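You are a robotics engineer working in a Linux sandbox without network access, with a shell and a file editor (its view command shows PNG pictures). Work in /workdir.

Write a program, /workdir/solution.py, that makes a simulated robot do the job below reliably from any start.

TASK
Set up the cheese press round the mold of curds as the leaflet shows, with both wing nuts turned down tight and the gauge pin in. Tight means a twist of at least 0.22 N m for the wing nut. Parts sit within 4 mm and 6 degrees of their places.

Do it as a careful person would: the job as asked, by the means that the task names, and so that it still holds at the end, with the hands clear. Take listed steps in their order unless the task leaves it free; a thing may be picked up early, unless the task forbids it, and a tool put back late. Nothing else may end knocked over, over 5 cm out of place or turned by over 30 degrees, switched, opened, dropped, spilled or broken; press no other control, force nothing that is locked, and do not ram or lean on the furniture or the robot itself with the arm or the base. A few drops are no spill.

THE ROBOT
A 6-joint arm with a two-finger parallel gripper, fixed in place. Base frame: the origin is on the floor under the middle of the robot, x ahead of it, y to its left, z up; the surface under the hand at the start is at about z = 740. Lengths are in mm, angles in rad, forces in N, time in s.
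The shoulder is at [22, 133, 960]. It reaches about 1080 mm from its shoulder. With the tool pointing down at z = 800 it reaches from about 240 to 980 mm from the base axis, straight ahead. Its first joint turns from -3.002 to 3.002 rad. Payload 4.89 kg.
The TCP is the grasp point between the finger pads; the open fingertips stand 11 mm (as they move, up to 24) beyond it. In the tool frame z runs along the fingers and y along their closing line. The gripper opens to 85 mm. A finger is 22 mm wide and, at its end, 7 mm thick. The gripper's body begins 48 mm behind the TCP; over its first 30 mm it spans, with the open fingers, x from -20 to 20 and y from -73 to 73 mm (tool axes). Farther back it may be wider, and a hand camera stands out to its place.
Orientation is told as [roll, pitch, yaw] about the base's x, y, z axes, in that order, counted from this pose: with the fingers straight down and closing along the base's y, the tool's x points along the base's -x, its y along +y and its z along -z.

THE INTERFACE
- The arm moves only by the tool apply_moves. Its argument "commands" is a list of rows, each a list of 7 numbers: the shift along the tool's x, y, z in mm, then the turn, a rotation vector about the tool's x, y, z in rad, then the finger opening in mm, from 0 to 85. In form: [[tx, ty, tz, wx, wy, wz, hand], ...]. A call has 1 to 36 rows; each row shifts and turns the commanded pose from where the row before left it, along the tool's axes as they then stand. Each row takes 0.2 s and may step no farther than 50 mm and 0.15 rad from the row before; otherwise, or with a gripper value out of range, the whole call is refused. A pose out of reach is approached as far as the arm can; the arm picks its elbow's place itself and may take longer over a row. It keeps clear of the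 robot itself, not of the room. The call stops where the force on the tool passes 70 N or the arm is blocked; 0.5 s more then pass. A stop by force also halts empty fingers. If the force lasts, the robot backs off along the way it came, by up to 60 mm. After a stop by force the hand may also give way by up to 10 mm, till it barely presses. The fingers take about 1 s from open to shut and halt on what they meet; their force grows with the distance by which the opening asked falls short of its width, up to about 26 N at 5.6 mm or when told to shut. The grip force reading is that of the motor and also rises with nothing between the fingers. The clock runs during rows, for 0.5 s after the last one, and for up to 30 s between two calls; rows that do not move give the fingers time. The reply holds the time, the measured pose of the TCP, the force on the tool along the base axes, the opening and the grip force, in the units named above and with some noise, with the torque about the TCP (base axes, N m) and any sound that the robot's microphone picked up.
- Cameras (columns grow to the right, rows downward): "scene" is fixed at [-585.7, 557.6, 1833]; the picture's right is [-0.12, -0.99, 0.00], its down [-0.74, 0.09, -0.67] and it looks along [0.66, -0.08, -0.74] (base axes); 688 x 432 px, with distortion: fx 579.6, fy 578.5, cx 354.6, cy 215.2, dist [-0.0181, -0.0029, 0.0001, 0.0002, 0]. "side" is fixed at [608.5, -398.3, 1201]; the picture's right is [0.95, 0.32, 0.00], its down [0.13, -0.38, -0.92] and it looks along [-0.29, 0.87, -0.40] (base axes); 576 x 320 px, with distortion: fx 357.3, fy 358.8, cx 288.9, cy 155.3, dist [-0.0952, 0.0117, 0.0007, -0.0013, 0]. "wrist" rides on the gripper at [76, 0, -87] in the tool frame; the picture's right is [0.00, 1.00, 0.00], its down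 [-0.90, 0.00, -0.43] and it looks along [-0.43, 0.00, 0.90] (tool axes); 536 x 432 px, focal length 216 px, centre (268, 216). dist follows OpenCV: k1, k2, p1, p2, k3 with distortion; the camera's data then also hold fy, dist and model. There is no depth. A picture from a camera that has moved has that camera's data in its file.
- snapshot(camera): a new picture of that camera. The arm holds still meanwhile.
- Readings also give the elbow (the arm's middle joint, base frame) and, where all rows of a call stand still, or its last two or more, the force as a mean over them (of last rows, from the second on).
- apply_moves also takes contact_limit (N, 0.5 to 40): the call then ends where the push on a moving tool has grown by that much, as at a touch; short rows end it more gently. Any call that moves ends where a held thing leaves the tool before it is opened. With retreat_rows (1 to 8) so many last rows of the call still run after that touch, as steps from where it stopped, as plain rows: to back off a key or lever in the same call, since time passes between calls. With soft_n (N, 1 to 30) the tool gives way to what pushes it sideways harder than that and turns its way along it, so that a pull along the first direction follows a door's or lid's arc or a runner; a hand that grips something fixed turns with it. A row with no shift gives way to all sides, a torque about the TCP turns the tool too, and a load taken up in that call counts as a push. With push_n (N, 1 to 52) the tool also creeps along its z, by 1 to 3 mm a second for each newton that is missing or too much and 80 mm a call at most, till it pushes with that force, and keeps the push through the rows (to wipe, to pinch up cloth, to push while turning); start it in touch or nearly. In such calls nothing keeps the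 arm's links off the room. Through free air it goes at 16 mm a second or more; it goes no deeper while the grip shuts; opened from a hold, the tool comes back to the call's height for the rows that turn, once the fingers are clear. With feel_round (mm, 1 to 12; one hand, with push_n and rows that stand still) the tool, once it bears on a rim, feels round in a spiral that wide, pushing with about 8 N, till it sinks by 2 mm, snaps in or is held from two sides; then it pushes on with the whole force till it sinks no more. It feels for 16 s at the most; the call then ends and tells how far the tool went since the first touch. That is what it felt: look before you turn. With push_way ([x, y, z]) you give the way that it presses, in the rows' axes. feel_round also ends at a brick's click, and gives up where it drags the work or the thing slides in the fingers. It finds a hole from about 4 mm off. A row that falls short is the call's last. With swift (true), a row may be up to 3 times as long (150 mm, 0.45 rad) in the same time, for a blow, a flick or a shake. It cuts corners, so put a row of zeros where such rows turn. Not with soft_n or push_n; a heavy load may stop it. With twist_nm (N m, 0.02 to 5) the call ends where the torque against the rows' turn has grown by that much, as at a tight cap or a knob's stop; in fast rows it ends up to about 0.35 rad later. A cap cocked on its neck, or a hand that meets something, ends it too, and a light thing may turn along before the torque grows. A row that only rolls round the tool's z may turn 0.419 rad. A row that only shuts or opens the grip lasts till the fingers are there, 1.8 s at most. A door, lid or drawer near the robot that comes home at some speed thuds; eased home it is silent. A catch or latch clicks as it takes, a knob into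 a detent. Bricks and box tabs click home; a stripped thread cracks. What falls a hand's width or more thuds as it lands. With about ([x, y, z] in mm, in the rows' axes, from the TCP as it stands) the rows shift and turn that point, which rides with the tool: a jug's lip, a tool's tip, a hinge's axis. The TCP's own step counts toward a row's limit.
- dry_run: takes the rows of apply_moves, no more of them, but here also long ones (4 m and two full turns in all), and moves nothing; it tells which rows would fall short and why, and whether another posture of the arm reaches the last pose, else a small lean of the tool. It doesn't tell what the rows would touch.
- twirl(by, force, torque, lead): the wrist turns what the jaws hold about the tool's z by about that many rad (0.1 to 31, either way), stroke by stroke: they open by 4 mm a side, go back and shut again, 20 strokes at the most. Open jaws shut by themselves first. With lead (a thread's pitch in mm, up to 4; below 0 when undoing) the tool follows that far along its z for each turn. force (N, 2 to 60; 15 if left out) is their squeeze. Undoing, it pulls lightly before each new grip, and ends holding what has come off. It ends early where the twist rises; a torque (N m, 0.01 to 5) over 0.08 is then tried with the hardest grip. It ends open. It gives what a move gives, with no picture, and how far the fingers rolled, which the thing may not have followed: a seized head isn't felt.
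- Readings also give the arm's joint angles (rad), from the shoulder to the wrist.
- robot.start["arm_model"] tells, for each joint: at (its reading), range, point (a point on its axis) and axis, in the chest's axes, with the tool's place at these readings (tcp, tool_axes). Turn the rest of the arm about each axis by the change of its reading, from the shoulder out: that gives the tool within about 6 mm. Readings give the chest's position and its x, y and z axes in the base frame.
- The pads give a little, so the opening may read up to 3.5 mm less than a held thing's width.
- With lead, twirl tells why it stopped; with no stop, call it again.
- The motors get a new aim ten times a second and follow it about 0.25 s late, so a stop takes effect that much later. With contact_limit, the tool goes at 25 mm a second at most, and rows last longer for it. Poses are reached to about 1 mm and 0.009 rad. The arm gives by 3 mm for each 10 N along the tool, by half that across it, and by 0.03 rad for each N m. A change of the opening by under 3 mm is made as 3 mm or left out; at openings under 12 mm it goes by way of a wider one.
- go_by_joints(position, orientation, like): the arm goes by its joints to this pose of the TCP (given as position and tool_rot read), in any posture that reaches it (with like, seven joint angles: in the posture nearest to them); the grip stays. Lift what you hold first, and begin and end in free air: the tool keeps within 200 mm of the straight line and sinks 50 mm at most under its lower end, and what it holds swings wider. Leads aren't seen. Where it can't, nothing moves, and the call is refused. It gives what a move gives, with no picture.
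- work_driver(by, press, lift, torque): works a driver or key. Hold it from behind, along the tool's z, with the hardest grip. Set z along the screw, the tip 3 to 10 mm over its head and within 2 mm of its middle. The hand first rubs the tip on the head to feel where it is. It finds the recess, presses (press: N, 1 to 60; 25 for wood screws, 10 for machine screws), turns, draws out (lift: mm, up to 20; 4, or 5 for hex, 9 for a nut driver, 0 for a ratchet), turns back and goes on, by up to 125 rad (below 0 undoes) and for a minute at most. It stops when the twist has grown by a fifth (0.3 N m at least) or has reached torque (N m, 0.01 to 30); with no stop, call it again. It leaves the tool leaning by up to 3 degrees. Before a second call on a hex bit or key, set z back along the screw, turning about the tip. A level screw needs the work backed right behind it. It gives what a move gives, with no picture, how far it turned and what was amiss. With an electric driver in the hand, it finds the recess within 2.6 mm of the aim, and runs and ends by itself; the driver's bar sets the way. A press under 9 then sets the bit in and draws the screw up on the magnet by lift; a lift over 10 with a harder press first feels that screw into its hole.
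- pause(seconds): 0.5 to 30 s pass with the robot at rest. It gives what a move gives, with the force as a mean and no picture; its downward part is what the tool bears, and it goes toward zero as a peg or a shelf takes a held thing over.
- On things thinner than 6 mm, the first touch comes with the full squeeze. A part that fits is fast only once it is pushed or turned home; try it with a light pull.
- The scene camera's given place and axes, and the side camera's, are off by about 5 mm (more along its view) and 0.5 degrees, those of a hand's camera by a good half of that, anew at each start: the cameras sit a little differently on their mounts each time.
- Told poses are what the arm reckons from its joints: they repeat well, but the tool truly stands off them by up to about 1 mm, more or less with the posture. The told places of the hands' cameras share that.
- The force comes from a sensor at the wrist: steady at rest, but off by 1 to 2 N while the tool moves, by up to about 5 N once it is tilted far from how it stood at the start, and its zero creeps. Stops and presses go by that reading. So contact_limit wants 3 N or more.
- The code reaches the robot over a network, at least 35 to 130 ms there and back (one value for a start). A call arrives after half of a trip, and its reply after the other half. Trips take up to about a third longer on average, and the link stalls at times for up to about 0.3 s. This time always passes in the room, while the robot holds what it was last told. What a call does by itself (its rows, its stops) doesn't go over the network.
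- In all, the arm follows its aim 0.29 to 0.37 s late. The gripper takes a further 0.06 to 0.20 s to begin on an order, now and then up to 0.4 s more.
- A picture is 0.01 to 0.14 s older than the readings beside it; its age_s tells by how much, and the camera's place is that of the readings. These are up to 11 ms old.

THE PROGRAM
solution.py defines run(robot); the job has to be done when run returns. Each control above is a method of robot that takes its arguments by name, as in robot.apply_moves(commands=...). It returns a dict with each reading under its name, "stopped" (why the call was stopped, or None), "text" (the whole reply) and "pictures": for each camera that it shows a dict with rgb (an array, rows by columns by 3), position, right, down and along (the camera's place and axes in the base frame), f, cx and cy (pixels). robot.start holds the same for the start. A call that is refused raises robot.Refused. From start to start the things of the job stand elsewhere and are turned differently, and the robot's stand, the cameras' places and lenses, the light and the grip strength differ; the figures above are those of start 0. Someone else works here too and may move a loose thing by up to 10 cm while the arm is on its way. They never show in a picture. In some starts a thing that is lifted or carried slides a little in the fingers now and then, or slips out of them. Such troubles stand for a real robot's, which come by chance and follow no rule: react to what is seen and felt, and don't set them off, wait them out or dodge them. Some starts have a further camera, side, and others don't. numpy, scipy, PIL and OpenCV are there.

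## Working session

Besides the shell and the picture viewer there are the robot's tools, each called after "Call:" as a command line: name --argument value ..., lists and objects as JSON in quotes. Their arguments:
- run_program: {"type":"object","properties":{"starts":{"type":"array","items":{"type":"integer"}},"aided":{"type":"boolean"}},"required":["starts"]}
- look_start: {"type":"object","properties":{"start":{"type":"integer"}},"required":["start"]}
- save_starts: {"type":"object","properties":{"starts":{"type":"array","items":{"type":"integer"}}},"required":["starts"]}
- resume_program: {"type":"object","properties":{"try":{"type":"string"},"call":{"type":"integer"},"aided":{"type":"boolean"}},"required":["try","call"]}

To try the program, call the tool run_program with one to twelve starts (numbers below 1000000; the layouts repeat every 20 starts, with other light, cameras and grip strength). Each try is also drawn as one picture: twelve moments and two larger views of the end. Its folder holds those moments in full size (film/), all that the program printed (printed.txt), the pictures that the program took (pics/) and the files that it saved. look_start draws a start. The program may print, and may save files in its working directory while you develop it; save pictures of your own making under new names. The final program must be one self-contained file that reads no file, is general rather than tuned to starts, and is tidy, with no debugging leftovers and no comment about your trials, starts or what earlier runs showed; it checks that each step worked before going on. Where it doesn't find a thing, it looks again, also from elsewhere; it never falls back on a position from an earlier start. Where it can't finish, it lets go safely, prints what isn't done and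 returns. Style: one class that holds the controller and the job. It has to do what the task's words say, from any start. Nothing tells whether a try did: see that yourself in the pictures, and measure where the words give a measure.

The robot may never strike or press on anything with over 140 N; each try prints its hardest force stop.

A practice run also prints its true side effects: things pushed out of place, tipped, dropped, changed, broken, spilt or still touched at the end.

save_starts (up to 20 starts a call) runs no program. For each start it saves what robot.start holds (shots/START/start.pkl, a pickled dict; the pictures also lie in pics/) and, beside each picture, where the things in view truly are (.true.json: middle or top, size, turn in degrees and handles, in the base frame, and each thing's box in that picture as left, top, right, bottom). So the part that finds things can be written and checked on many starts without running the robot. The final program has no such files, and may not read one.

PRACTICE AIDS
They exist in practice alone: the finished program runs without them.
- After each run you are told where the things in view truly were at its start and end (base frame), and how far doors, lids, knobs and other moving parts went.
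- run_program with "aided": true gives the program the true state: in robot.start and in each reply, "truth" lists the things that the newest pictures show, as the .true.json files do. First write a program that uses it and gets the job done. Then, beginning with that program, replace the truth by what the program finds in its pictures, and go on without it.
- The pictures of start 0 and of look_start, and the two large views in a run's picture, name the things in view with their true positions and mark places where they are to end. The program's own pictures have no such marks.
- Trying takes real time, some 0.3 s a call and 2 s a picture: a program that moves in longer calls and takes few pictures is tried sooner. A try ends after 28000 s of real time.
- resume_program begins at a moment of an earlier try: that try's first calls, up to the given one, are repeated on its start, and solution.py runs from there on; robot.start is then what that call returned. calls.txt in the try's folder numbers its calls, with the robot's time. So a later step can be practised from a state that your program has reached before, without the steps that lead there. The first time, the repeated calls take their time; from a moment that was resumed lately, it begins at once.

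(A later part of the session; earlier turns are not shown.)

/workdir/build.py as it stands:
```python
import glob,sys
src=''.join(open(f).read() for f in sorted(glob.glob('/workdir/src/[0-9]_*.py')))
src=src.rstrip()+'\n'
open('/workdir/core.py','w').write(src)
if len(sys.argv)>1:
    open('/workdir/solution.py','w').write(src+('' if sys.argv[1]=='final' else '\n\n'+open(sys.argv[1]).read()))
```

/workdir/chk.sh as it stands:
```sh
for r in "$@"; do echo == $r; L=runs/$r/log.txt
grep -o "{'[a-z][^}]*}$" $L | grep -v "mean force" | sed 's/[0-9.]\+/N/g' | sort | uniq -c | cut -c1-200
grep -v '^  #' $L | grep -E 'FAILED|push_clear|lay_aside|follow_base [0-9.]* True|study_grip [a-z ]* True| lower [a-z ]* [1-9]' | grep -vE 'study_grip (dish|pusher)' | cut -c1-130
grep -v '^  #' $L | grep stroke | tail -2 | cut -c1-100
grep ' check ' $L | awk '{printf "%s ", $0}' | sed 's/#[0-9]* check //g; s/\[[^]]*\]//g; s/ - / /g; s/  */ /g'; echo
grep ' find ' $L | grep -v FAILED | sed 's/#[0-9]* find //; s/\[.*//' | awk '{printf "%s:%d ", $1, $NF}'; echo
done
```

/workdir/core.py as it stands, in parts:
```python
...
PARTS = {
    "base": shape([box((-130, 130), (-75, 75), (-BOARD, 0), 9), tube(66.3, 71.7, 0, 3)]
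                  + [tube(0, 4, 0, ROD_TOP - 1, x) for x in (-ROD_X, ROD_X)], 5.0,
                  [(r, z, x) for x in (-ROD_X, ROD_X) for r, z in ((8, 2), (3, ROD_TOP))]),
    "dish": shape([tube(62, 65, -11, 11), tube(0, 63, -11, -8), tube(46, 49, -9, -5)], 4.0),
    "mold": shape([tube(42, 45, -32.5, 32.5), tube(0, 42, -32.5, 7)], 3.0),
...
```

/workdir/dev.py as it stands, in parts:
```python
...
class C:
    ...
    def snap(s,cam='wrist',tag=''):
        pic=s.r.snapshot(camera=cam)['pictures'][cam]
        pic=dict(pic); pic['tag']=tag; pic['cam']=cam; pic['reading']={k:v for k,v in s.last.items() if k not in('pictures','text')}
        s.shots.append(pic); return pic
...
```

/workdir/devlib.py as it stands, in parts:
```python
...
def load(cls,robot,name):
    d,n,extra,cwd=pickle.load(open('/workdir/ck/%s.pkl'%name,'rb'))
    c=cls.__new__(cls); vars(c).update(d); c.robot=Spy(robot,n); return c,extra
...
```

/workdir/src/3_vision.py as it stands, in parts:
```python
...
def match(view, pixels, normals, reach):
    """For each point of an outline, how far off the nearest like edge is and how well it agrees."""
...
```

```bash
cd /workdir && bash chk.sh 034_start64 034_start69 034_start50; ls ck | grep 034_45
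```

```text
== 034_start64
      3 {'heard': 'thud'}
#236 lower seat 1 1.69
#420 lay_aside FAILED[stopped in row 7: the held thing left the tool; the commanded pose is now the measured one] nut [479.85 273.
#420 take FAILED[stopped in row 7: the held thing left the tool; the commanded pose is now the measured one] nut 0 1.53
#420 advance FAILED[stopped in row 7: the held thing left the tool; the commanded pose is now the measured one] nut 753.40 2308.22
#438 aim FAILED[stopped in row 8: the held thing left the tool; the commanded pose is now the measured one] nut 0 [0.73 0.68 0.  ]
#438 advance FAILED[stopped in row 8: the held thing left the tool; the commanded pose is now the measured one] nut 784.10 2421.50
#531 aim FAILED[stopped in row 17: the held thing left the tool; the commanded pose is now the measured one] nut 0 [0.55 0.84 0.  
#531 advance FAILED[stopped in row 17: the held thing left the tool; the commanded pose is now the measured one] nut 962.70 3501.7
#559 lay_aside nut [536.38 386.55 752.71] False
#595 lower nut 1 0.44
#664 stroke -2.47 0.55 1.39 31.97 True
#679 stroke -1.84 0.75 1.21 32.17 True
dish 0.65 0.52 mold 0.71 0.61 follower 0.72 0.61 pusher 0.72 0.59 press bar 0.88 0.78 seat 0.68 0.58 seat 0.72 0.62 spring 0.53 0.39 spring 0.57 0.40 top bar 0.87 0.77 collar 0.70 0.57 collar 0.68 0.58 nut 0.62 0.51 nut 0.62 0.21 pin 0.65 0.55 
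dish:489 mold:341 follower:171 pusher:133 press:447 seat:81 seat:82 spring:112 spring:121 top:510 collar:65 collar:86 nut:76 nut:72 nut:81 nut:73 nut:75 nut:77 pin:83 
== 034_start69
#106 lower mold 1 1.07
#233 lower seat 3 0.91
#374 lower collar 1 1.68
#483 lay_aside nut [633.8  217.22 751.91] False
#500 aim FAILED[stopped in row 4: the held thing left the tool; the commanded pose is now the measured one] nut 0 [ 0.81  0.58 -0.
#500 advance FAILED[stopped in row 4: the held thing left the tool; the commanded pose is now the measured one] nut 904.40 3177.77
#562 lay_aside nut [605.52 217.16 751.91] False
#657 stroke -1.60 0.56 0.87 31.98 True
#673 stroke -1.81 0.91 1.19 32.34 True
dish 0.53 0.39 mold 0.69 0.59 follower 0.59 0.35 pusher 0.73 0.61 press bar 0.78 0.64 seat 0.66 0.59 seat 0.70 0.60 spring 0.44 0.26 spring 0.43 0.30 top bar 0.76 0.66 collar 0.63 0.53 collar 0.69 0.57 nut 0.52 0.28 nut 0.53 0.40 pin 0.54 0.44 
dish:486 mold:314 follower:214 pusher:92 press:444 seat:64 seat:66 spring:100 spring:99 top:453 collar:77 collar:84 nut:53 nut:61 nut:68 nut:63 nut:43 pin:75 
== 034_start50
#213 lower seat 1 2.18
#276 lower seat 9 2.27
#435 lay_aside nut [655.36 195.48 752.21] False
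#672 lower pin 12 -0.23
#592 stroke -1.09 0.94 1.04 32.35 True
#604 stroke -1.23 0.56 0.90 31.98 True
dish 0.62 0.49 mold 0.71 0.61 follower 0.64 0.49 pusher 0.73 0.63 press bar 0.80 0.70 seat 0.65 0.57 seat 0.70 0.60 spring 0.44 0.34 spring 0.43 0.31 top bar 0.77 0.67 collar 0.65 0.56 collar 0.64 0.57 nut 0.59 0.49 nut 0.58 0.38 pin 0.61 0.53 
dish:523 mold:304 follower:158 pusher:101 press:458 seat:82 seat:77 spring:73 spring:109 top:328 collar:60 collar:79 nut:72 nut:68 nut:56 pin:78 
034_45_108.pkl
034_45_137.pkl
034_45_168.pkl
034_45_53.pkl
034_45_81.pkl
```

View /workdir/runs/034_start45/film.png

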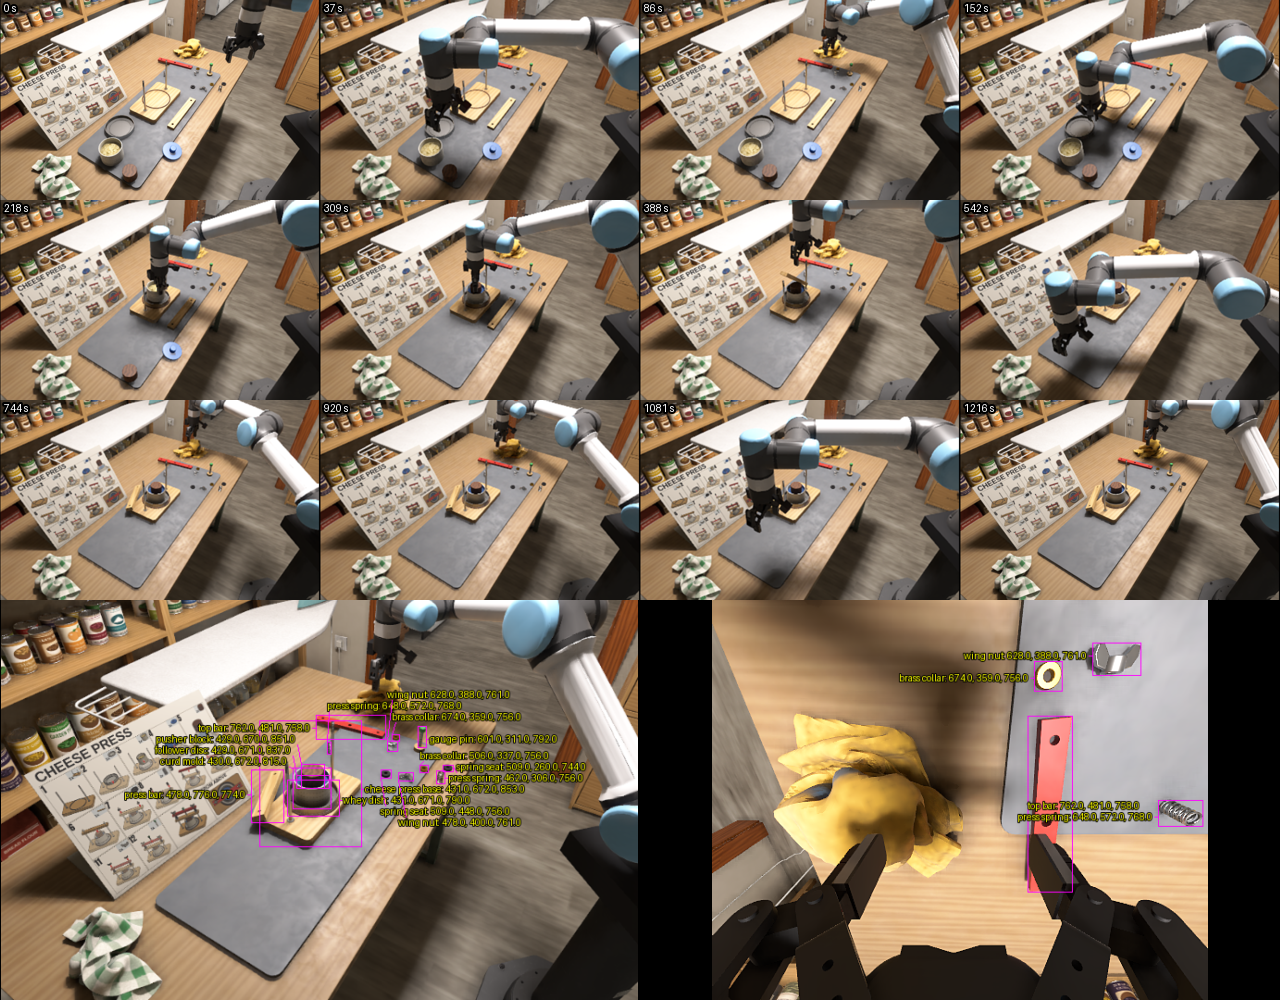

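```bash
cd /workdir && grep -E '^  #(17[5-9]|18[0-9]|19[0-9]|20[0-9]|21[0-4]) ' runs/034_start45/log.txt | cut -c1-175
```

```text
  #175 R910 apply n=16  t=330 p=[324.4 565.  817.9] r=[ -0.3  -0.1 135.1] F=[ 0.3 -0.9 -0.1] M=[0.14 0.05 0.01] w=46.4 g=0 j6=-1.44  
  #176 R911 snap wrist
  #177 R922 apply n=11 {'contact_limit': 5.0} t=333 p=[323.7 566.1 787. ] r=[ -0.3  -0.1 135.1] F=[ 0.2 -0.4  0.1] M=[0.05 0.04 0.01] w=46.4 g=0 j6=-1.44  
  #178 R925 apply n=2  t=334 p=[323.8 566.2 785.1] r=[  0.1   0.2 135.1] F=[0.3 0.  0.9] M=[0.   0.04 0.03] w=46.4 g=0 j6=-1.44  
  #179 R928 apply n=7 {'contact_limit': 4.0} t=336 p=[323.5 566.  777.7] r=[  0.1   0.1 135.1] F=[ 0.2 -0.3  0.1] M=[0.05 0.05 0.01] w=46.4 g=0 j6=-1.44  
  #180 R937 apply n=1  t=337 p=[324.  565.6 777.9] r=[  0.1   0.1 135.1] F=[ 0.8 -0.6  0.8] M=[-0.01 -0.02  0.01] w=34.0 g=36 j6=-1.44  
  #181 R943 apply n=3 {'contact_limit': 15.0} t=339 p=[324.1 565.8 807.4] r=[  0.1   0.3 135.1] F=[ 0.1 -0.2 -0.6] M=[-0.03 -0.04  0.  ] w=34.0 g=36 j6=-1.44  
  #182 R950 apply n=9  t=342 p=[ 407.7  648.9 1006. ] r=[  0.   -0.2 135.1] F=[ 0.5 -0.5 -1.3] M=[0.02 0.04 0.  ] w=34.0 g=36 j6=-1.46  
  #183 R951 snap wrist
  #184 R955 apply n=2  t=343 p=[429.3 672.  992.5] r=[  0.   -0.2 135.2] F=[-0.4 -0.1 -0.8] M=[-0.03 -0.12 -0.02] w=34.0 g=36 j6=-1.47  
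  #185 R957 apply n=1  t=344 p=[429.3 672.  992.2] r=[  0.   -0.1 134.7] F=[0.4 0.1 0.1] M=[-0.08 -0.01  0.01] w=34.0 g=35 j6=-1.46  
  #186 R960 apply n=2  t=345 p=[430.5 671.8 984.1] r=[  0.3  -0.4 134.7] F=[ 0.5 -0.7  0. ] M=[0.04 0.01 0.01] w=34.0 g=36 j6=-1.46  
  #187 R981 apply n=36 {'contact_limit': 4.0} t=349 p=[430.  672.3 961.3] r=[  0.3  -0.8 134.7] F=[ 0.6 -0.5 -0.9] M=[ 0.01  0.02 -0.01] w=34.0 g=36 j6=-1.46 stopped in row 19
  #188 R984 apply n=1  t=350 p=[430.  672.4 965.4] r=[  0.   -0.3 134.7] F=[ 0.4 -0.5 -0.8] M=[ 0.02  0.01 -0.02] w=34.0 g=36 j6=-1.46  
  #189 R987 apply n=2  t=351 p=[429.2 671.7 965.6] r=[  0.3  -0.6 134.7] F=[ 1.1 -0.5 -1. ] M=[0.04 0.09 0.01] w=34.0 g=36 j6=-1.46  
  #190 R990 apply n=1  t=352 p=[429.1 671.5 965.5] r=[ -0.4  -0.3 134.7] F=[ 0.3 -0.7 -1.3] M=[ 0.05 -0.01  0.  ] w=34.0 g=36 j6=-1.46  
  #191 R1002 apply n=36 {'contact_limit': 4.0} t=355 p=[429.1 671.9 958.8] r=[ -0.4  -0.3 134.7] F=[ 0.7 -0.5 -0.3] M=[0.01 0.03 0.  ] w=34.0 g=36 j6=-1.46 stopped in row 10: 
  #192 R1005 apply n=1  t=356 p=[429.  671.8 962.9] r=[ -0.4  -0.3 134.7] F=[ 0.2  0.2 -0.6] M=[-0.07 -0.03  0.01] w=34.0 g=36 j6=-1.46  
  #193 R1009 apply n=2  t=357 p=[429.2 673.1 962.9] r=[  0.3  -0.3 134.7] F=[ 0.8 -0.8 -0.7] M=[ 0.06  0.05 -0.01] w=34.0 g=36 j6=-1.46  
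  #194 R1021 apply n=36 {'contact_limit': 4.0} t=360 p=[429.2 672.9 957. ] r=[  0.3  -0.7 134.7] F=[ 0.3 -0.2 -0.8] M=[-0.04 -0.01  0.01] w=34.0 g=36 j6=-1.46 stopped in row 1
  #195 R1024 apply n=1  t=360 p=[428.9 672.9 961.6] r=[  0.2  -0.6 134.7] F=[ 0.2 -1.3 -0.8] M=[ 0.13 -0.02 -0.02] w=34.0 g=36 j6=-1.46  
  #196 R1028 apply n=2  t=362 p=[430.4 673.5 961.1] r=[  0.    0.  135.2] F=[ 0.1 -0.3 -0.7] M=[ 0.   -0.04 -0.04] w=34.0 g=36 j6=-1.47  
  #197 R1031 apply n=1  t=362 p=[430.4 673.5 960.9] r=[  0.    0.1 134.8] F=[0.3 0.  0.1] M=[-0.05 -0.01 -0.02] w=34.0 g=36 j6=-1.46  
  #198 R1048 apply n=36 {'contact_limit': 4.0} t=366 p=[429.9 673.6 950.8] r=[  0.    0.2 134.7] F=[ 0.3 -0.5 -0.4] M=[ 0.02 -0.01 -0.01] w=34.0 g=36 j6=-1.46 stopped in row 1
  #199 R1051 apply n=1  t=366 p=[429.8 673.4 954.8] r=[  0.    0.1 134.7] F=[ 0.6 -0.7 -1.1] M=[0.06 0.06 0.01] w=34.0 g=36 j6=-1.46  
  #200 R1054 apply n=2  t=368 p=[430.7 672.1 954.9] r=[ -0.2  -0.4 134.7] F=[ 0.4 -0.3 -1.5] M=[-0.02  0.02  0.  ] w=34.0 g=36 j6=-1.46  
  #201 R1057 apply n=1  t=368 p=[429.6 672.3 955.7] r=[ -0.2  -0.4 134.7] F=[ 0.3 -0.6 -1.8] M=[ 0.05  0.01 -0.01] w=34.0 g=35 j6=-1.46  
  #202 R1071 apply n=36 {'contact_limit': 4.0} t=371 p=[429.3 672.1 948. ] r=[ -0.1  -0.4 134.7] F=[ 0.3 -0.1 -0.4] M=[-0.05 -0.01 -0.01] w=34.0 g=36 j6=-1.46 stopped in row 1
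  #203 R1073 apply n=1  t=372 p=[429.3 672.5 951.6] r=[ -0.2  -0.4 134.7] F=[ 0.8  0.3 -0.6] M=[-0.09  0.06  0.  ] w=34.0 g=35 j6=-1.46  
  #204 R1077 apply n=2  t=373 p=[430.  671.4 952.2] r=[  0.3   0.  135.2] F=[ 0.1 -0.6 -1.1] M=[ 0.03 -0.02 -0.02] w=34.0 g=36 j6=-1.47  
  #205 R1079 apply n=1  t=374 p=[430.6 672.4 952.1] r=[  0.1  -0.6 134.7] F=[ 0.6 -0.5 -0.3] M=[ 0.01  0.04 -0.01] w=34.0 g=35 j6=-1.46  
  #206 R1122 apply n=36 {'contact_limit': 4.0} t=381 p=[429.7 672.5 906.4] r=[ -0.1  -0.8 134.7] F=[ 0.9 -0.6  1.4] M=[-0.01  0.    0.  ] w=34.0 g=37 j6=-1.46 stopped in row 3
  #207 R1130 apply n=1  t=382 p=[429.7 672.5 906.4] r=[ -0.1  -0.8 134.7] F=[ 0.3 -0.4  1.1] M=[ 0.06  0.03 -0.01] w=46.4 g=0 j6=-1.46  
  #208 R1132 apply n=3  t=383 p=[429.8 672.5 941.5] r=[ -0.1  -0.8 134.7] F=[ 0.7 -0.1  0.7] M=[-0.01  0.12 -0.01] w=46.4 g=0 j6=-1.46  
  #209 R1140 apply n=18  t=388 p=[469.  633.  983.3] r=[-0.2  0.  45.1] F=[-0.1 -0.4  0.9] M=[0.06 0.02 0.01] w=85.3 g=0 j6=0.03  
  #210 R1141 snap wrist
  #211 R1148 apply n=4  t=390 p=[391.6 710.6 983.1] r=[-0.2  0.  45.1] F=[ 2.  -1.5  1.6] M=[0.08 0.09 0.  ] w=85.7 g=0 j6=0.18  
  #212 R1149 snap wrist
  #213 R1160 apply n=1  t=391 p=[391.9 710.3 983.1] r=[-0.2  0.  45.1] F=[ 1.4 -1.6  1.8] M=[0.08 0.06 0.01] w=85.7 g=0 j6=0.18  
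  #214 R1167 apply n=6 {'contact_limit': 10.0} t=393 p=[ 391.8  710.4 1012.6] r=[-0.2  0.  45.1] F=[ 0.3 -0.2 -0.1] M=[0.06 0.04 0.  ] w=85.3 g=0 j6=0.18  
```

```bash
cd /workdir && cat > t9.py <<'E'
import sys; sys.path.insert(0,"/workdir")
import devlib
def run(robot):
    c,_=devlib.load(CheesePress,robot,'034_45_168'); c.reading=robot.start
    for t in c.things+[c.mat]: t.part=PARTS[t.kind]
    c.opening=25.0
    for cam in ('wrist','scene'): c.snap(cam)
    print(c.reading['position'],c.reading['torque'],c.reading['ft_force'])
E
python3 build.py t9.py; cat runs/03*/log.txt runs/02[89]*/log.txt | grep -E 'study_grip' | awk '{k=$3; if ($3=="press"||$3=="top") k=k $4; print}' | python3 -c "
import sys,re,collections
D=collections.defaultdict(list)
for l in sys.stdin:
    m=re.match(r'#\d+ study_grip ([a-z ]+) (True|False)(?: True| False)? ([\d.]+) ([\d.]+) \[([^]]*)\] \[([^]]*)\] \[([^]]*)\]',l)
    if not m: continue
    k=m[1]; s=m[2]=='True'; D[k].append(float(m[4] if s else m[3]))
    v=[float(x) for x in m[6].split()]; r=[float(x) for x in m[7].split()]
    if s and k!='dish' and (abs(v[0])>2.5 or abs(v[2])>3 or abs(r[1])>4): print(l.strip()[:150])
for k,v in D.items(): v=sorted(v); print(k,len(v),v[:6],v[len(v)//2])
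"
```

```text
#355 study_grip top bar True 0.39 0.67 [-0.61 -0.47  0.05] [-0.13 -0.06  4.39] [ 0.   -0.6  -0.03]
#80 study_grip mold True 0.34 0.70 [0.01 1.32 0.09] [-0.51  0.88  7.29] [-0.56 -0.28 -0.  ]
#196 study_grip seat True 0.29 0.57 [0.66 0.18 0.01] [-2.75  0.05 -0.54] [-0.   -2.02 -0.  ]
#301 study_grip spring True 0.48 0.61 [-0.14 -0.11 -0.  ] [ 9.25 -0.08 -0.85] [ -0.05 -10.13   0.14]
#85 study_grip mold True 0.33 0.64 [ 1.18 -0.53  0.01] [ 1.23 -0.49  7.13] [ 0.29  0.78 -0.01]
#167 study_grip follower True 0.34 0.66 [-0.   -0.14  0.01] [ 0.14 -0.1   7.  ] [-0.05 -1.75  0.  ]
#380 study_grip spring True 0.53 0.66 [-0.02 -0.03  0.02] [ 1.7  -0.03  9.9 ] [  0.13 -28.59   0.03]
#265 study_grip press bar True 0.61 0.77 [ 0.13 -0.38  0.05] [ 0.53 -0.05  3.31] [-0.01 -0.3  -0.01]
#134 study_grip mold True 0.33 0.64 [-1.17 -0.59  0.02] [-1.43 -0.64  8.32] [ 0.87 -0.18  0.  ]
dish 79 [0.49, 0.52, 0.52, 0.52, 0.52, 0.53] 0.64
mold 61 [0.49, 0.52, 0.52, 0.53, 0.55, 0.56] 0.67
follower 59 [0.51, 0.51, 0.52, 0.52, 0.53, 0.54] 0.59
pusher 72 [0.61, 0.64, 0.64, 0.64, 0.65, 0.65] 0.74
press bar 32 [0.37, 0.58, 0.61, 0.65, 0.65, 0.65] 0.7
seat 58 [0.48, 0.53, 0.54, 0.55, 0.55, 0.56] 0.65
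spring 61 [0.35, 0.37, 0.42, 0.45, 0.46, 0.47] 0.54
top bar 26 [0.56, 0.56, 0.6, 0.62, 0.64, 0.66] 0.68
collar 41 [0.46, 0.54, 0.57, 0.58, 0.59, 0.59] 0.64
nut 71 [0.36, 0.36, 0.4, 0.41, 0.41, 0.41] 0.48
pin 16 [0.43, 0.43, 0.44, 0.45, 0.47, 0.48] 0.5
```

Call:
resume_program --try "034_start45" --call 182 --aided true

```text
start 45: the program ran to its end; ended at 342 s after 2 calls; force stops 0; side effects: cheese bar is still touched; picture: runs/035_start45/film.png
truly, at the start (base frame, mm): cheese press base middle [431.0, 672.0, 853.0], turned -45.0 degrees; whey dish middle [301.0, 866.0, 763.0], turned -45.0 degrees; curd mold middle [159.0, 909.0, 784.0], turned -45.0 degrees; follower disc middle [127.0, 668.0, 762.0], turned 46.0 degrees; pusher block middle [58.0, 850.0, 771.0], turned 25.0 degrees; press bar middle [325.0, 566.0, 760.0], turned -45.0 degrees; top bar middle [762.0, 481.0, 758.0], turned -129.0 degrees; spring seat middle [509.0, 260.0, 744.0], turned 132.0 degrees; press spring middle [648.0, 572.0, 768.0], turned 84.0 degrees; brass collar middle [506.0, 337.0, 756.0], turned 158.0 degrees; spring seat middle [509.0, 448.0, 756.0], turned -39.0 degrees; press spring middle [462.0, 306.0, 756.0], turned -52.0 degrees; brass collar middle [674.0, 359.0, 756.0], turned -24.0 degrees; gauge pin middle [601.0, 311.0, 792.0], turned -45.0 degrees; wing nut middle [477.0, 399.0, 760.0], turned -133.0 degrees; wing nut middle [629.0, 387.0, 760.0], turned -45.0 degrees
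truly, at the end (base frame, mm): cheese press base middle [431.0, 672.0, 853.0], turned -45.0 degrees; whey dish middle [431.0, 671.0, 790.0], turned -51.0 degrees; curd mold middle [431.0, 672.0, 815.0], turned -101.0 degrees; follower disc middle [430.0, 672.0, 837.0], turned 54.0 degrees; pusher block middle [430.0, 672.0, 851.0], turned 12.0 degrees; press bar middle [344.0, 713.0, 989.0], turned -45.0 degrees; top bar middle [762.0, 481.0, 758.0], turned -129.0 degrees; spring seat middle [509.0, 260.0, 744.0], turned 132.0 degrees; press spring middle [648.0, 572.0, 768.0], turned 84.0 degrees; brass collar middle [506.0, 337.0, 756.0], turned 158.0 degrees; spring seat middle [509.0, 448.0, 756.0], turned -39.0 degrees; press spring middle [462.0, 306.0, 756.0], turned -52.0 degrees; brass collar middle [674.0, 359.0, 756.0], turned -24.0 degrees; gauge pin middle [601.0, 311.0, 792.0], turned -45.0 degrees; wing nut middle [478.0, 400.0, 761.0], turned -133.0 degrees; wing nut middle [628.0, 388.0, 761.0], turned -45.0 degrees
[407.6, 649.1, 1006.1] [0.02, 0.04, 0.0] [0.5, -0.5, -1.3]
```

```bash
cd /workdir && ls && wc -l src/* && cat t9.py && ls runs/035_start45 runs/035_start45/pics | head -50
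```

```text
__pycache__
build.py
cal.py
chk.sh
ck
collect.py
core.py
dev.py
devlib.py
geo.py
mock.py
mont.py
o1.py
o10.py
o11.py
o12.py
o13.py
o14.py
o15.py
o16.py
o17.py
o18.py
o19.py
o2.py
o20.py
o21.py
o22.py
o23.py
o24.py
o25.py
o26.py
o27.py
o28.py
o29.py
o3.py
o30.py
o31.py
o32.py
o33.py
o34.py
o35.py
o36.py
o37.py
o38.py
o39.py
o4.py
o5.py
o6.py
o7.py
o8.py
o9.py
off.py
ortho.py
p1.py
p2.py
pics
runs
rv.py
shots
show.sh
solution.py
src
start0
sub.py
sv.sh
t1.py
t2.py
t3.py
t4.py
t5.py
t6.py
t7.py
t8.py
t9.py
tdev.py
tool_list.py
tq.py
viz.py
  206 src/1_geometry.py
  158 src/2_parts.py
  339 src/3_vision.py
   57 src/4_arm.py
  241 src/5_control.py
  223 src/6_search.py
  351 src/7_hands.py
  117 src/8_job.py
 1692 total
import sys; sys.path.insert(0,"/workdir")
import devlib
def run(robot):
    c,_=devlib.load(CheesePress,robot,'034_45_168'); c.reading=robot.start
    for t in c.things+[c.mat]: t.part=PARTS[t.kind]
    c.opening=25.0
    for cam in ('wrist','scene'): c.snap(cam)
    print(c.reading['position'],c.reading['torque'],c.reading['ft_force'])
runs/035_start45:
calls.txt
film
film.png
log.txt
pics
printed.txt
solution.py

runs/035_start45/pics:
214_wrist.json
214_wrist.png
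215_scene.json
215_scene.png
```

```bash
cd /workdir && cat src/7_hands.py
```

```text
    # ------------------------------------------------------------------------ taking things

    def grasps(self, thing, direct):
        """The free ways to take a thing, best first: directly for its place, or just to lay it aside."""
        pinches = [way for way in PINCHES[thing.kind] if way.direct or not direct]
        everything, found = np.vstack([self.obstacles(thing), self.mat_edge()]), []
        points = everything[np.linalg.norm(everything - thing.pose[:3, 3], axis=1) < 260]
        small = thing.kind in SMALL
        sway = 180 if small else 30 if thing.kind == "pusher" else 15
        for way, twist in product(pinches, np.radians(np.arange(-sway, min(sway + 1, 180), 15))):
            frame = thing.pose @ way.frame @ pose(axes=turn(twist * Y))
            slope = np.arcsin(np.clip(frame[2, 1], -1, 1))
            skew = np.clip(slope, -0.33, 0.33) if thing.kind == "nut" and way.direct else 0.0
            axes = turn(skew * unit(np.cross(Z, frame[:3, 1]))) @ frame[:3, :3]
            lean = angle_between(axes[:, 2], -Z)
            lying_nut = thing.kind == "nut" and way.direct and thing.pose[2, 2] < 0.5
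            if lean > (0.14 if lying_nut else 0.85) or small and abs(slope - skew) > 0.45:
                continue
            if lying_nut:
                axes = swing(axes[:, 2], -Z) @ axes
            for aside, play in product((0, 4, -4, 7, -7) if small else [0], (12, 7)):
                beyond = way.depth + way.width / 2 * abs(np.sin(skew))
                tool = pose(frame[:3, 3] - axes @ (aside, 0, fingertip(way.width) - beyond), axes)
                openings = (way.width, way.width + play)
                short = max(0, 0.6 - min(self.headroom(tool, w) for w in openings)) / np.cos(lean)
                if short > way.depth - way.least:
                    continue
                tool = tool @ pose(-short * Z)
                gap = min(self.clearance(tool @ pose(-back * Z), openings[1], points) for back in (0, 20))
                if gap > 1.0:
                    cost = (lean + (0.7 * direct if small else 2) * abs(twist) + 0.5 * (not way.direct)
                            + 0.25 * max(0, 3 - way.depth + short) + 0.008 * aside ** 2 + 0.15 * (play < 12)
                            + 0.2 * max(0, 6 - gap) + 0.03 * max(0, 18 - gap)
                            + 0.02 * abs(way.frame[0, 3]) * (thing.kind in BARS)
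                            + 0.008 * max(0, np.hypot(*carry(tool, -250 * Z)[:2]) - 850)
                            + 0.05 * angle_between(-axes[:, 0], tool[:3, 3] * (1, 1, 0))
                            + sum(abs((tool - other) * (20, 20, 20, 1)).max() < 5 for other in self.failed))
                    found.append(SimpleNamespace(tool=tool, width=way.width, opening=openings[1], cost=cost))
        for grasp in sorted(found, key=lambda grasp: grasp.cost):
            before = grasp.tool @ pose(-STANDOFF * Z)
            if (self.clearance(before, grasp.opening, points) > 1.0
                    and all(self.arm_is_free(self.posture(tool), everything) for tool in (grasp.tool, before))):
                yield grasp

    def pick(self, thing, grasp):
        """Takes a thing, after a last look at it, and lifts it a little."""
        self.failed.append(grasp.tool)
        self.opening = grasp.opening
        self.travel(grasp.tool @ pose(-STANDOFF * Z))
        views = self.among([self.view()], thing.pose[:3, 3], thing)
        frame = fit(thing.part, thing.pose, views, (2, 2, 0.1, 0.01, 0.01, 0.03))
        if agreement(thing.part, frame, views) < 0.25 or flat_distance(frame[:3, 3], thing.pose[:3, 3]) > 3:
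            raise Setback(f"the {thing.kind} is no longer where it was")
        goal, thing.pose = frame @ inverse(thing.pose) @ grasp.tool, frame
        self.reach(goal, grasp)
        self.set_fingers(grasp.width - 9)
        if not -3.6 < self.reading["grip_width"] - grasp.width < 2.5:
            raise Setback(f"the {thing.kind} is not properly between the fingers")
        tool = self.tool()
        squared = pose(tool[:3, 3], swing(tool[:3, 1], goal[:3, 1]) @ tool[:3, :3])
        self.held, self.grip, self.width = thing, inverse(squared) @ frame, self.reading["grip_width"]
        self.grip[1, 3] = (inverse(goal) @ frame)[1, 3]
        if self.feel(30 * Z, 10.0, 15.0):
            if self.holding():
                self.glide(tool)
                self.let_go()
            raise Setback(f"the {thing.kind} doesn't come along")
        self.failed.pop()

    def reach(self, goal, grasp):
        """Brings the open fingers gently round a thing; where they have to go low, they feel for the floor."""
        room, shut = self.headroom(grasp.tool, grasp.opening), self.headroom(grasp.tool, grasp.width)
        low = shut < 1.5
        if not self.feel(carry(goal, -9 * Z) - self.tool()[:3, 3], 3.0, 5.0):
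            self.align(goal @ pose(-7 * Z))
            touched = self.feel(7 * goal[:3, 2]) or low and self.feel(-(room + 3) * Z)
            if (goal[:3, 3] - self.tool()[:3, 3]) @ goal[:3, 2] < 2.5:
                if touched or low:
                    self.shift((room - shut + 0.5) * Z)
                return
        raise Setback("something is in the way of the fingers")

    def take(self, step):
        """Gets a step's part into the fingers, in a grip from which it can be put in its place."""
        for _ in range(4):
            thing = self.find(step.kind)
            slot = self.slot(step)
            failures = sum(flat_distance(tool[:3, 3], thing.pose[:3, 3]) < 20 for tool in self.failed)
            if failures % 3 == 2 and self.push_clear(thing):
                continue
            for grasp in islice(self.grasps(thing, direct=True), 16):
                if self.placings(thing, inverse(grasp.tool) @ thing.pose, grasp.width, slot):
                    return self.pick(thing, grasp)
            grasp = next(self.grasps(thing, direct=False), None)
            if grasp:
                self.pick(thing, grasp)
                self.lay_aside()
            elif not self.push_clear(thing):
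                break
        raise Setback(f"no grip on the {step.kind} would do")

    def push_clear(self, thing):
        """Pushes a small thing that lies in a tight spot into the open; tells whether there was a way to."""
        place, points, own = thing.pose[:3, 3], self.obstacles(thing), carry(thing.pose, thing.part.skin)
        room = cKDTree(np.vstack([points, self.mat_edge()])[:, :2])
        ways = sorted(ROUND, key=lambda way: -room.query(place[:2] + 35 * way[:2])[0])
        for way, side in product(ways[:12] * (thing.kind in SMALL), (1, -1)):
            behind_it = place + (((own - place) @ way).min() - 16) * way
            tools = [pose(behind_it + along * way, tool_axes(heading(side * way))) for along in range(0, 41, 8)]
            start = shifted(tools[0], (2 - min(self.headroom(tool, 12) for tool in tools)) * Z)
            if (start[2, 3] - fingertip(12) < own[:, 2].max() - 3
                    and self.floor(own + 35 * way).max() <= self.floor(place[None])[0]
                    and all(self.clearance(shifted(start, along * way), 12, points) > 3 for along in (0, 20, 40))
                    and self.arm_is_free(self.posture(start), points)):
                self.opening = 12.0
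                self.travel(shifted(start, 30 * Z))
                if not self.feel(-30 * Z, 2.0):
                    self.feel(40 * way, 2.0)
                    thing.pose = shifted(thing.pose, 35 * way)
                self.shift(30 * Z)
                self.failed.append(pose(place))
                return True
        return False

    def let_go(self, play=12.0, back=35.0):
        """Opens the fingers and draws them back."""
        thing, tool = self.held, self.tool()
        thing.pose = tool @ self.grip
        self.held = self.grip = None
        self.set_fingers(self.width + play)
        self.shift(-back * tool[:3, 2], 12.0)

    def lay_aside(self):
        """Lays the held thing on a free spot of the mat, where it is easy to take again."""
        thing, points = self.held, self.obstacles()
        axes = DOWN @ self.grip[:3, :3]
        axis = axes[:, 2]
        if thing.kind in REVERSIBLE and axis[2] < 0.3 * axis[0]:
            axis = -axis
        upright = axis[2] > 0.6 or thing.kind not in SMALL or thing.kind in RINGS and abs(axis[1]) < 0.5
        tilt = rotvec(swing(axis, Z if upright else axis * (1, 1, 0) - 0.2 * X * abs(axis[2])))
        if thing.kind != "nut" or abs(axes[1, 1]) < 0.7:        # held by its hub, a nut would land on one wing
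            axes = turn(tilt / max(1, np.linalg.norm(tilt))) @ axes
        margin = min(thing.part.radius + 25, 140)
        spots = chart(self.mat.pose, (420 - margin, 160 - margin), 20.0).cells.reshape(-1, 3)
        room = cKDTree(points[:, :2]).query(spots[:, :2])[0] - thing.part.radius
        merit = np.minimum(room, 70) - 0.03 * np.linalg.norm(spots - self.tool()[:3, 3], axis=1)
        for spot, swerve in product(spots[np.argsort(-merit)[:30]], (0, 0.8, -0.8, 1.6, -1.6, 2.4, -2.4, 3.1)):
            front = (axes @ inverse(self.grip)[:3, :3])[:, 0] if upright else -axes[:, 2]
            laid = pose(spot, turn((heading(-spot) - heading(front) + swerve) * Z) @ axes)
            tool = shifted(laid, (spot[2] - carry(laid, thing.part.skin)[:, 2].min()) * Z) @ inverse(self.grip)
            over = shifted(tool, (10 + max(0, -self.headroom(tool, self.width))) * Z)
            if (self.clearance(tool, self.width + 12, points, self.grip) > 8
                    and self.arm_is_free(self.posture(tool), points) and self.way_to(over)):
                self.travel(over)
                self.feel(-16 * Z)
                self.shift(Z)
                return self.let_go()
        raise Setback(f"no free spot for the {thing.kind}")

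    # ------------------------------------------------------------------------ putting things in place

    def slot(self, step):
        """Where a step's part is to sit: as near the middle as the things that guide it allow."""
        guides = self.known(step.guide)
        if step.guide == "rod":
            guides = [make_thing("rod", self.base.pose @ pose((x, 0, ROD_TOP)))
                      for x in ([step.x] if step.x else [-ROD_X, ROD_X])]
        ideal = self.base.pose @ pose((step.x, 0, step.height))
        off = (np.mean([guide.pose[:3, 3] for guide in guides], axis=0) - ideal[:3, 3]) * (1, 1, 0)
        off -= unit(off) * min(1.0, np.linalg.norm(off))
        return SimpleNamespace(pose=shifted(ideal, off), drop=step.drop, guides=guides)

    def placings(self, thing, grip, width, slot):
        """Tool poses that bring a thing in this grip down to a slot, best first.

        Each comes with how far above its seat the thing has to be let go. A level tool has its
        camera below or beside it, which keeps the wrist on the robot's side of the press.
        """
        points, found = self.obstacles(thing), []
        spins = (0, np.pi) if thing.kind in BARS else np.radians(np.arange(0, 360, 15))
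        flips = (0, np.pi) if thing.kind in REVERSIBLE else (0,)
        most = max(2, slot.drop - (5 if thing.kind in RINGS else 22))
        shorts = [short for short in (0, 1.5, 3, 6, 9, 10.5, 15, 18, 24) if short < most]
        for spin, flip in product(spins, flips):
            tool = slot.pose @ pose(axes=turn(spin * Z) @ turn(flip * X)) @ inverse(grip)
            joints = self.posture(tool) if tool[2, 2] < 0.25 and tool[2, 0] < 0.85 else None
            if joints is None or self.posture(shifted(tool, (slot.drop + HOVER) * Z)) is None:
                continue
            for short in shorts:
                raised = shifted(tool, short * Z)
                gap = min(self.clearance(raised, w, points) for w in (width, width + 12))
                if gap > 0.8 and self.arm_is_free(arm_joints(self.arm, raised, joints), points):
                    cost = (0.03 * short + 0.05 * max(0, 10 - gap) + angle_between(tool[:3, 2], -Z)
                            + 0.1 * np.abs(joints - self.joints()).max() + np.cos(joints[4]) ** 2)
                    found.append(SimpleNamespace(tool=tool, short=short, cost=cost))
                    break
        return sorted(found, key=lambda placing: placing.cost)

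    def study_grip(self, view, original):
        """How the held thing sits in the fingers, and whether that is news.

        Clutter behind it can feign a slide, so the original grip stays in the running.
        """
        part = PLAIN_SPRING if self.held.kind == "spring" else self.held.part
        frame, views, axes = view.tool @ self.grip, [behind(view, [], 1)], view.tool[:3, :3]
        kept, unmoved = (fit(part, view.tool @ grip, views, (1.0, 0.3, 0.1, 0.01, 0.01, 0.01), axes)
                         for grip in (self.grip, original))
        shifts, rough = grid(12, 1.0)[:, [0, 2, 1]] @ axes.T, []
        for angle in np.arange(-0.5, 0.51, 0.1):
            swung = view.tool @ pose(axes=turn(angle * Y)) @ self.grip
            swung = shifted(swung, (frame - swung)[:3, 3] * (self.held.kind in SMALL))
            scores = sweep(part, swung, views, shifts, 1.3) - 0.004 * np.linalg.norm(shifts, axis=1)
            rough.append((scores.max() - 0.15 * abs(angle), shifted(swung, shifts[scores.argmax()])))
        slid = fit(part, max(rough, key=lambda item: item[0])[1], views, (3, 0.3, 3, 0.01, 0.1, 0.01), axes)
        best = max((kept, 0), (unmoved, 0.01), (slid, 0.12), key=lambda one: agreement(part, one[0], views) - one[1])[0]
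        return inverse(view.tool) @ best, best is not kept

    def study_slot(self, slot, view):
        """Corrects a slot by the edges that are to guide the held thing, as seen from above."""
        was, now = [guide.pose[:3, 3] for guide in slot.guides], []
        for guide in slot.guides:
            views = self.among([view], guide.pose[:3, 3], self.base, guide)
            frame = fit(guide.part, guide.pose, views, (1, 1, 0.05, 1e-3, 1e-3, 0.003))
            trusted = view.tool[2, 2] < -0.7 and agreement(guide.part, frame, views) > 0.3
            now.append((frame if trusted else guide.pose)[:3, 3])
        spin = heading(now[-1] - now[0]) - heading(was[-1] - was[0]) if len(now) > 1 else 0.0
        slot.pose = nudged(slot.pose, np.r_[np.mean(now, 0) - np.mean(was, 0), 0, 0, spin])

    def shows_press(self, view):
        """Whether a view shows the base and all that is on it where they were."""
        stack = [self.base] + [thing for thing in self.things if thing.step]
        return sum(evidence(thing.part, thing.pose, self.among([view], thing.pose[:3, 3], thing))
                   for thing in stack) > 0

    def aim(self, step):
        """Carries the held thing over its slot; returns that slot and the placing that fits what is seen."""
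        thing, original, followed = self.held, self.grip, False
        for _ in range(6):
            slot = self.slot(step)
            placing = next(iter(self.placings(thing, self.grip, self.width, slot)), None)
            if placing is None:
                break
            own = inverse(slot.pose) @ placing.tool @ self.grip
            hover = shifted(placing.tool, (slot.drop + HOVER) * Z + 32 * placing.tool[:3, 1] * (thing.kind in BARS))
            over_rods = self.base.pose[2, 3] + ROD_TOP + 15 - carry(hover @ self.grip, thing.part.skin)[:, 2].min()
            for lift in (over_rods, 0) if over_rods > 15 else (0,):
                self.travel(shifted(hover, lift * Z))
                view = self.view()
                grip, has_slid = self.study_grip(view, original)
                if has_slid:
                    self.grip = grip
                    break
                if not followed and not self.shows_press(view):
                    self.follow_base()
                    followed = True
                    break
            else:
                self.study_slot(slot, view)
                self.grip, placing.tool = grip, slot.pose @ own @ inverse(grip)
                return slot, placing
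        raise Setback(f"the {thing.kind} can't be brought to its place")

    def tap(self, seated, start, end):
        """Comes down over a pose, from one height above it toward another, till it touches.

        Returns the height that is left, and the way that the touch has pushed the hand aside.
        """
        rise = seated[2, 3] + start - self.tool()[2, 3]
        if rise > 1:
            self.shift(rise * Z)
        self.align(shifted(seated, start * Z))
        tool, force, depths = self.tool(), self.force(), [1]
        while depths[-1] < start - end - 0.5:
            depths.append(depths[-1] + (2 if 8 < depths[-1] < start - end - 8 else 1))
        self.send([shifted(tool, -depth * Z) for depth in depths], contact_limit=4.0)
        aside = (self.tool() - tool)[:3, 3] + 0.15 * (self.force() - force)
        return self.tool()[2, 3] - seated[2, 3], aside[:2]

    def lower(self, slot, placing):
        """Feels the held thing's way down to its seat, by taps at the likeliest places."""
        kind, seated = self.held.kind, placing.tool
        rim, end = slot.drop, placing.short or -1.5
        free = rim - SHOULDER - (24 if kind in BARS else 4)     # past a rod's thread it slides home by itself
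        enough = max(placing.short + min(2, rim / 2), free)
        self.align(shifted(seated, (rim + 12) * Z))
        if kind == "nut":       # it sinks so little that the rod's tip has to be felt first
            rim = self.tap(shifted(seated, 4.5 * seated[:3, 1]), rim + 6, rim - 7)[0]
            end, enough = rim - 5, rim - 2
        spins = np.array([-1, 0, 1] if kind in BARS else [0])
        taps = np.vstack([grid(3.3, 1.0) + (*(seated[:2, 3].round() - seated[:2, 3]), spin) for spin in spins])
        holes = np.vstack([grid(3.6, 0.5) + spin * Z for spin in np.unique(np.r_[spins, spins / 2])])
        apart = holes - taps[:, None]
        misses = (np.linalg.norm(apart[..., :2], axis=2) + 0.8 * abs(apart[..., 2])) / (1.7 if kind == "spring" else 1)
        chances = np.exp(-0.5 * ((holes / (1.3, 1.3, 0.7)) ** 2).sum(1))
        start, tried, patience = rim + 4, [], 5
        while len(tried) < 24 and patience:
            best = (np.exp(-(misses / 0.9) ** 2) @ chances).argmax()
            tool = nudged(seated, np.r_[taps[best, :2], 0, 0, 0, taps[best, 2] * SMALLEST[5]])
            left, aside = self.tap(tool, start, end)
            if left <= enough or not self.holding():
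                return
            tried.append((left, tool))
            chances *= 1 - 0.95 * np.exp(-(misses[best] / 1.0) ** 4)
            if np.linalg.norm(aside) > 0.45:
                chances *= np.where(apart[best, :, :2] @ aside > 0, 1, 0.7 if kind in BARS else 0.3)
            if rim - left > min(slot.drop / 4, 4):
                chances *= np.where(misses[best] < 1.7, 1, 0.02)
            patience -= patience < 5 or rim - left > min(slot.drop / 4, 4) or slot.drop < 4
            start = rim + 4 if kind == "spring" else min(left + 4, rim + 4)
        if patience < 5:        # it has found its way in, but sticks: back to where it went deepest
            left = self.tap(min(tried, key=lambda item: item[0])[1], start, end)[0]
        if patience == 5 or kind == "nut" and left > enough:
            raise Setback(f"the {kind} doesn't go in")

    def check(self, thing, slot):
        """Looks whether a thing that was let go has come to rest in its slot."""
        place = slot.pose[:3, 3]
        views = self.among(self.look_at(place, ((0, 55), (0, -55))), place, thing)
        if not views:
            raise Setback(f"the {thing.kind} can't be looked at")
        spins = np.arange(0, np.pi, 0.26) if thing.kind == "nut" else [0]
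        seat = pose(place, levelled(thing.pose)[:3, :3])
        fits = [fit(thing.part, seat @ pose(axes=turn(spin * Z)), views, (1.5, 1.5, 0.7, 0.02, 0.02, 0.3))
                for spin in spins]
        caught = [fit(thing.part, shifted(seat, z * Z), views, (2, 2, 2, 0.1, 0.1, 0.3))
                  for z in np.arange(6, slot.drop + 4, 4.0)]
        scores = [agreement(thing.part, frame, views) for frame in fits] + [
            agreement(thing.part, frame, views) - 0.1 for frame in caught]
        thing.pose = (fits + caught)[np.argmax(scores)]
        off = thing.pose[:3, 3] - place
        if max(scores) < 0.3 or np.hypot(*off[:2]) > 3 or abs(off[2]) > 3:
            raise Setback(f"the {thing.kind} is not in its place")
        thing.pose = levelled(shifted(thing.pose, -off[2] * Z))

    def install(self, step):
        """Does one of the leaflet's steps."""
        self.take(step)
        thing = self.held
        slot, placing = self.aim(step)
        try:
            self.lower(slot, placing)
        except Setback:
            if self.holding():      # what slips out just here may well have fallen into its place
                raise
        self.let_go()
        self.check(thing, slot)
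        thing.step, thing.turned = step, 0.0
        if thing.kind == "nut":
            self.turn_down(thing)
```

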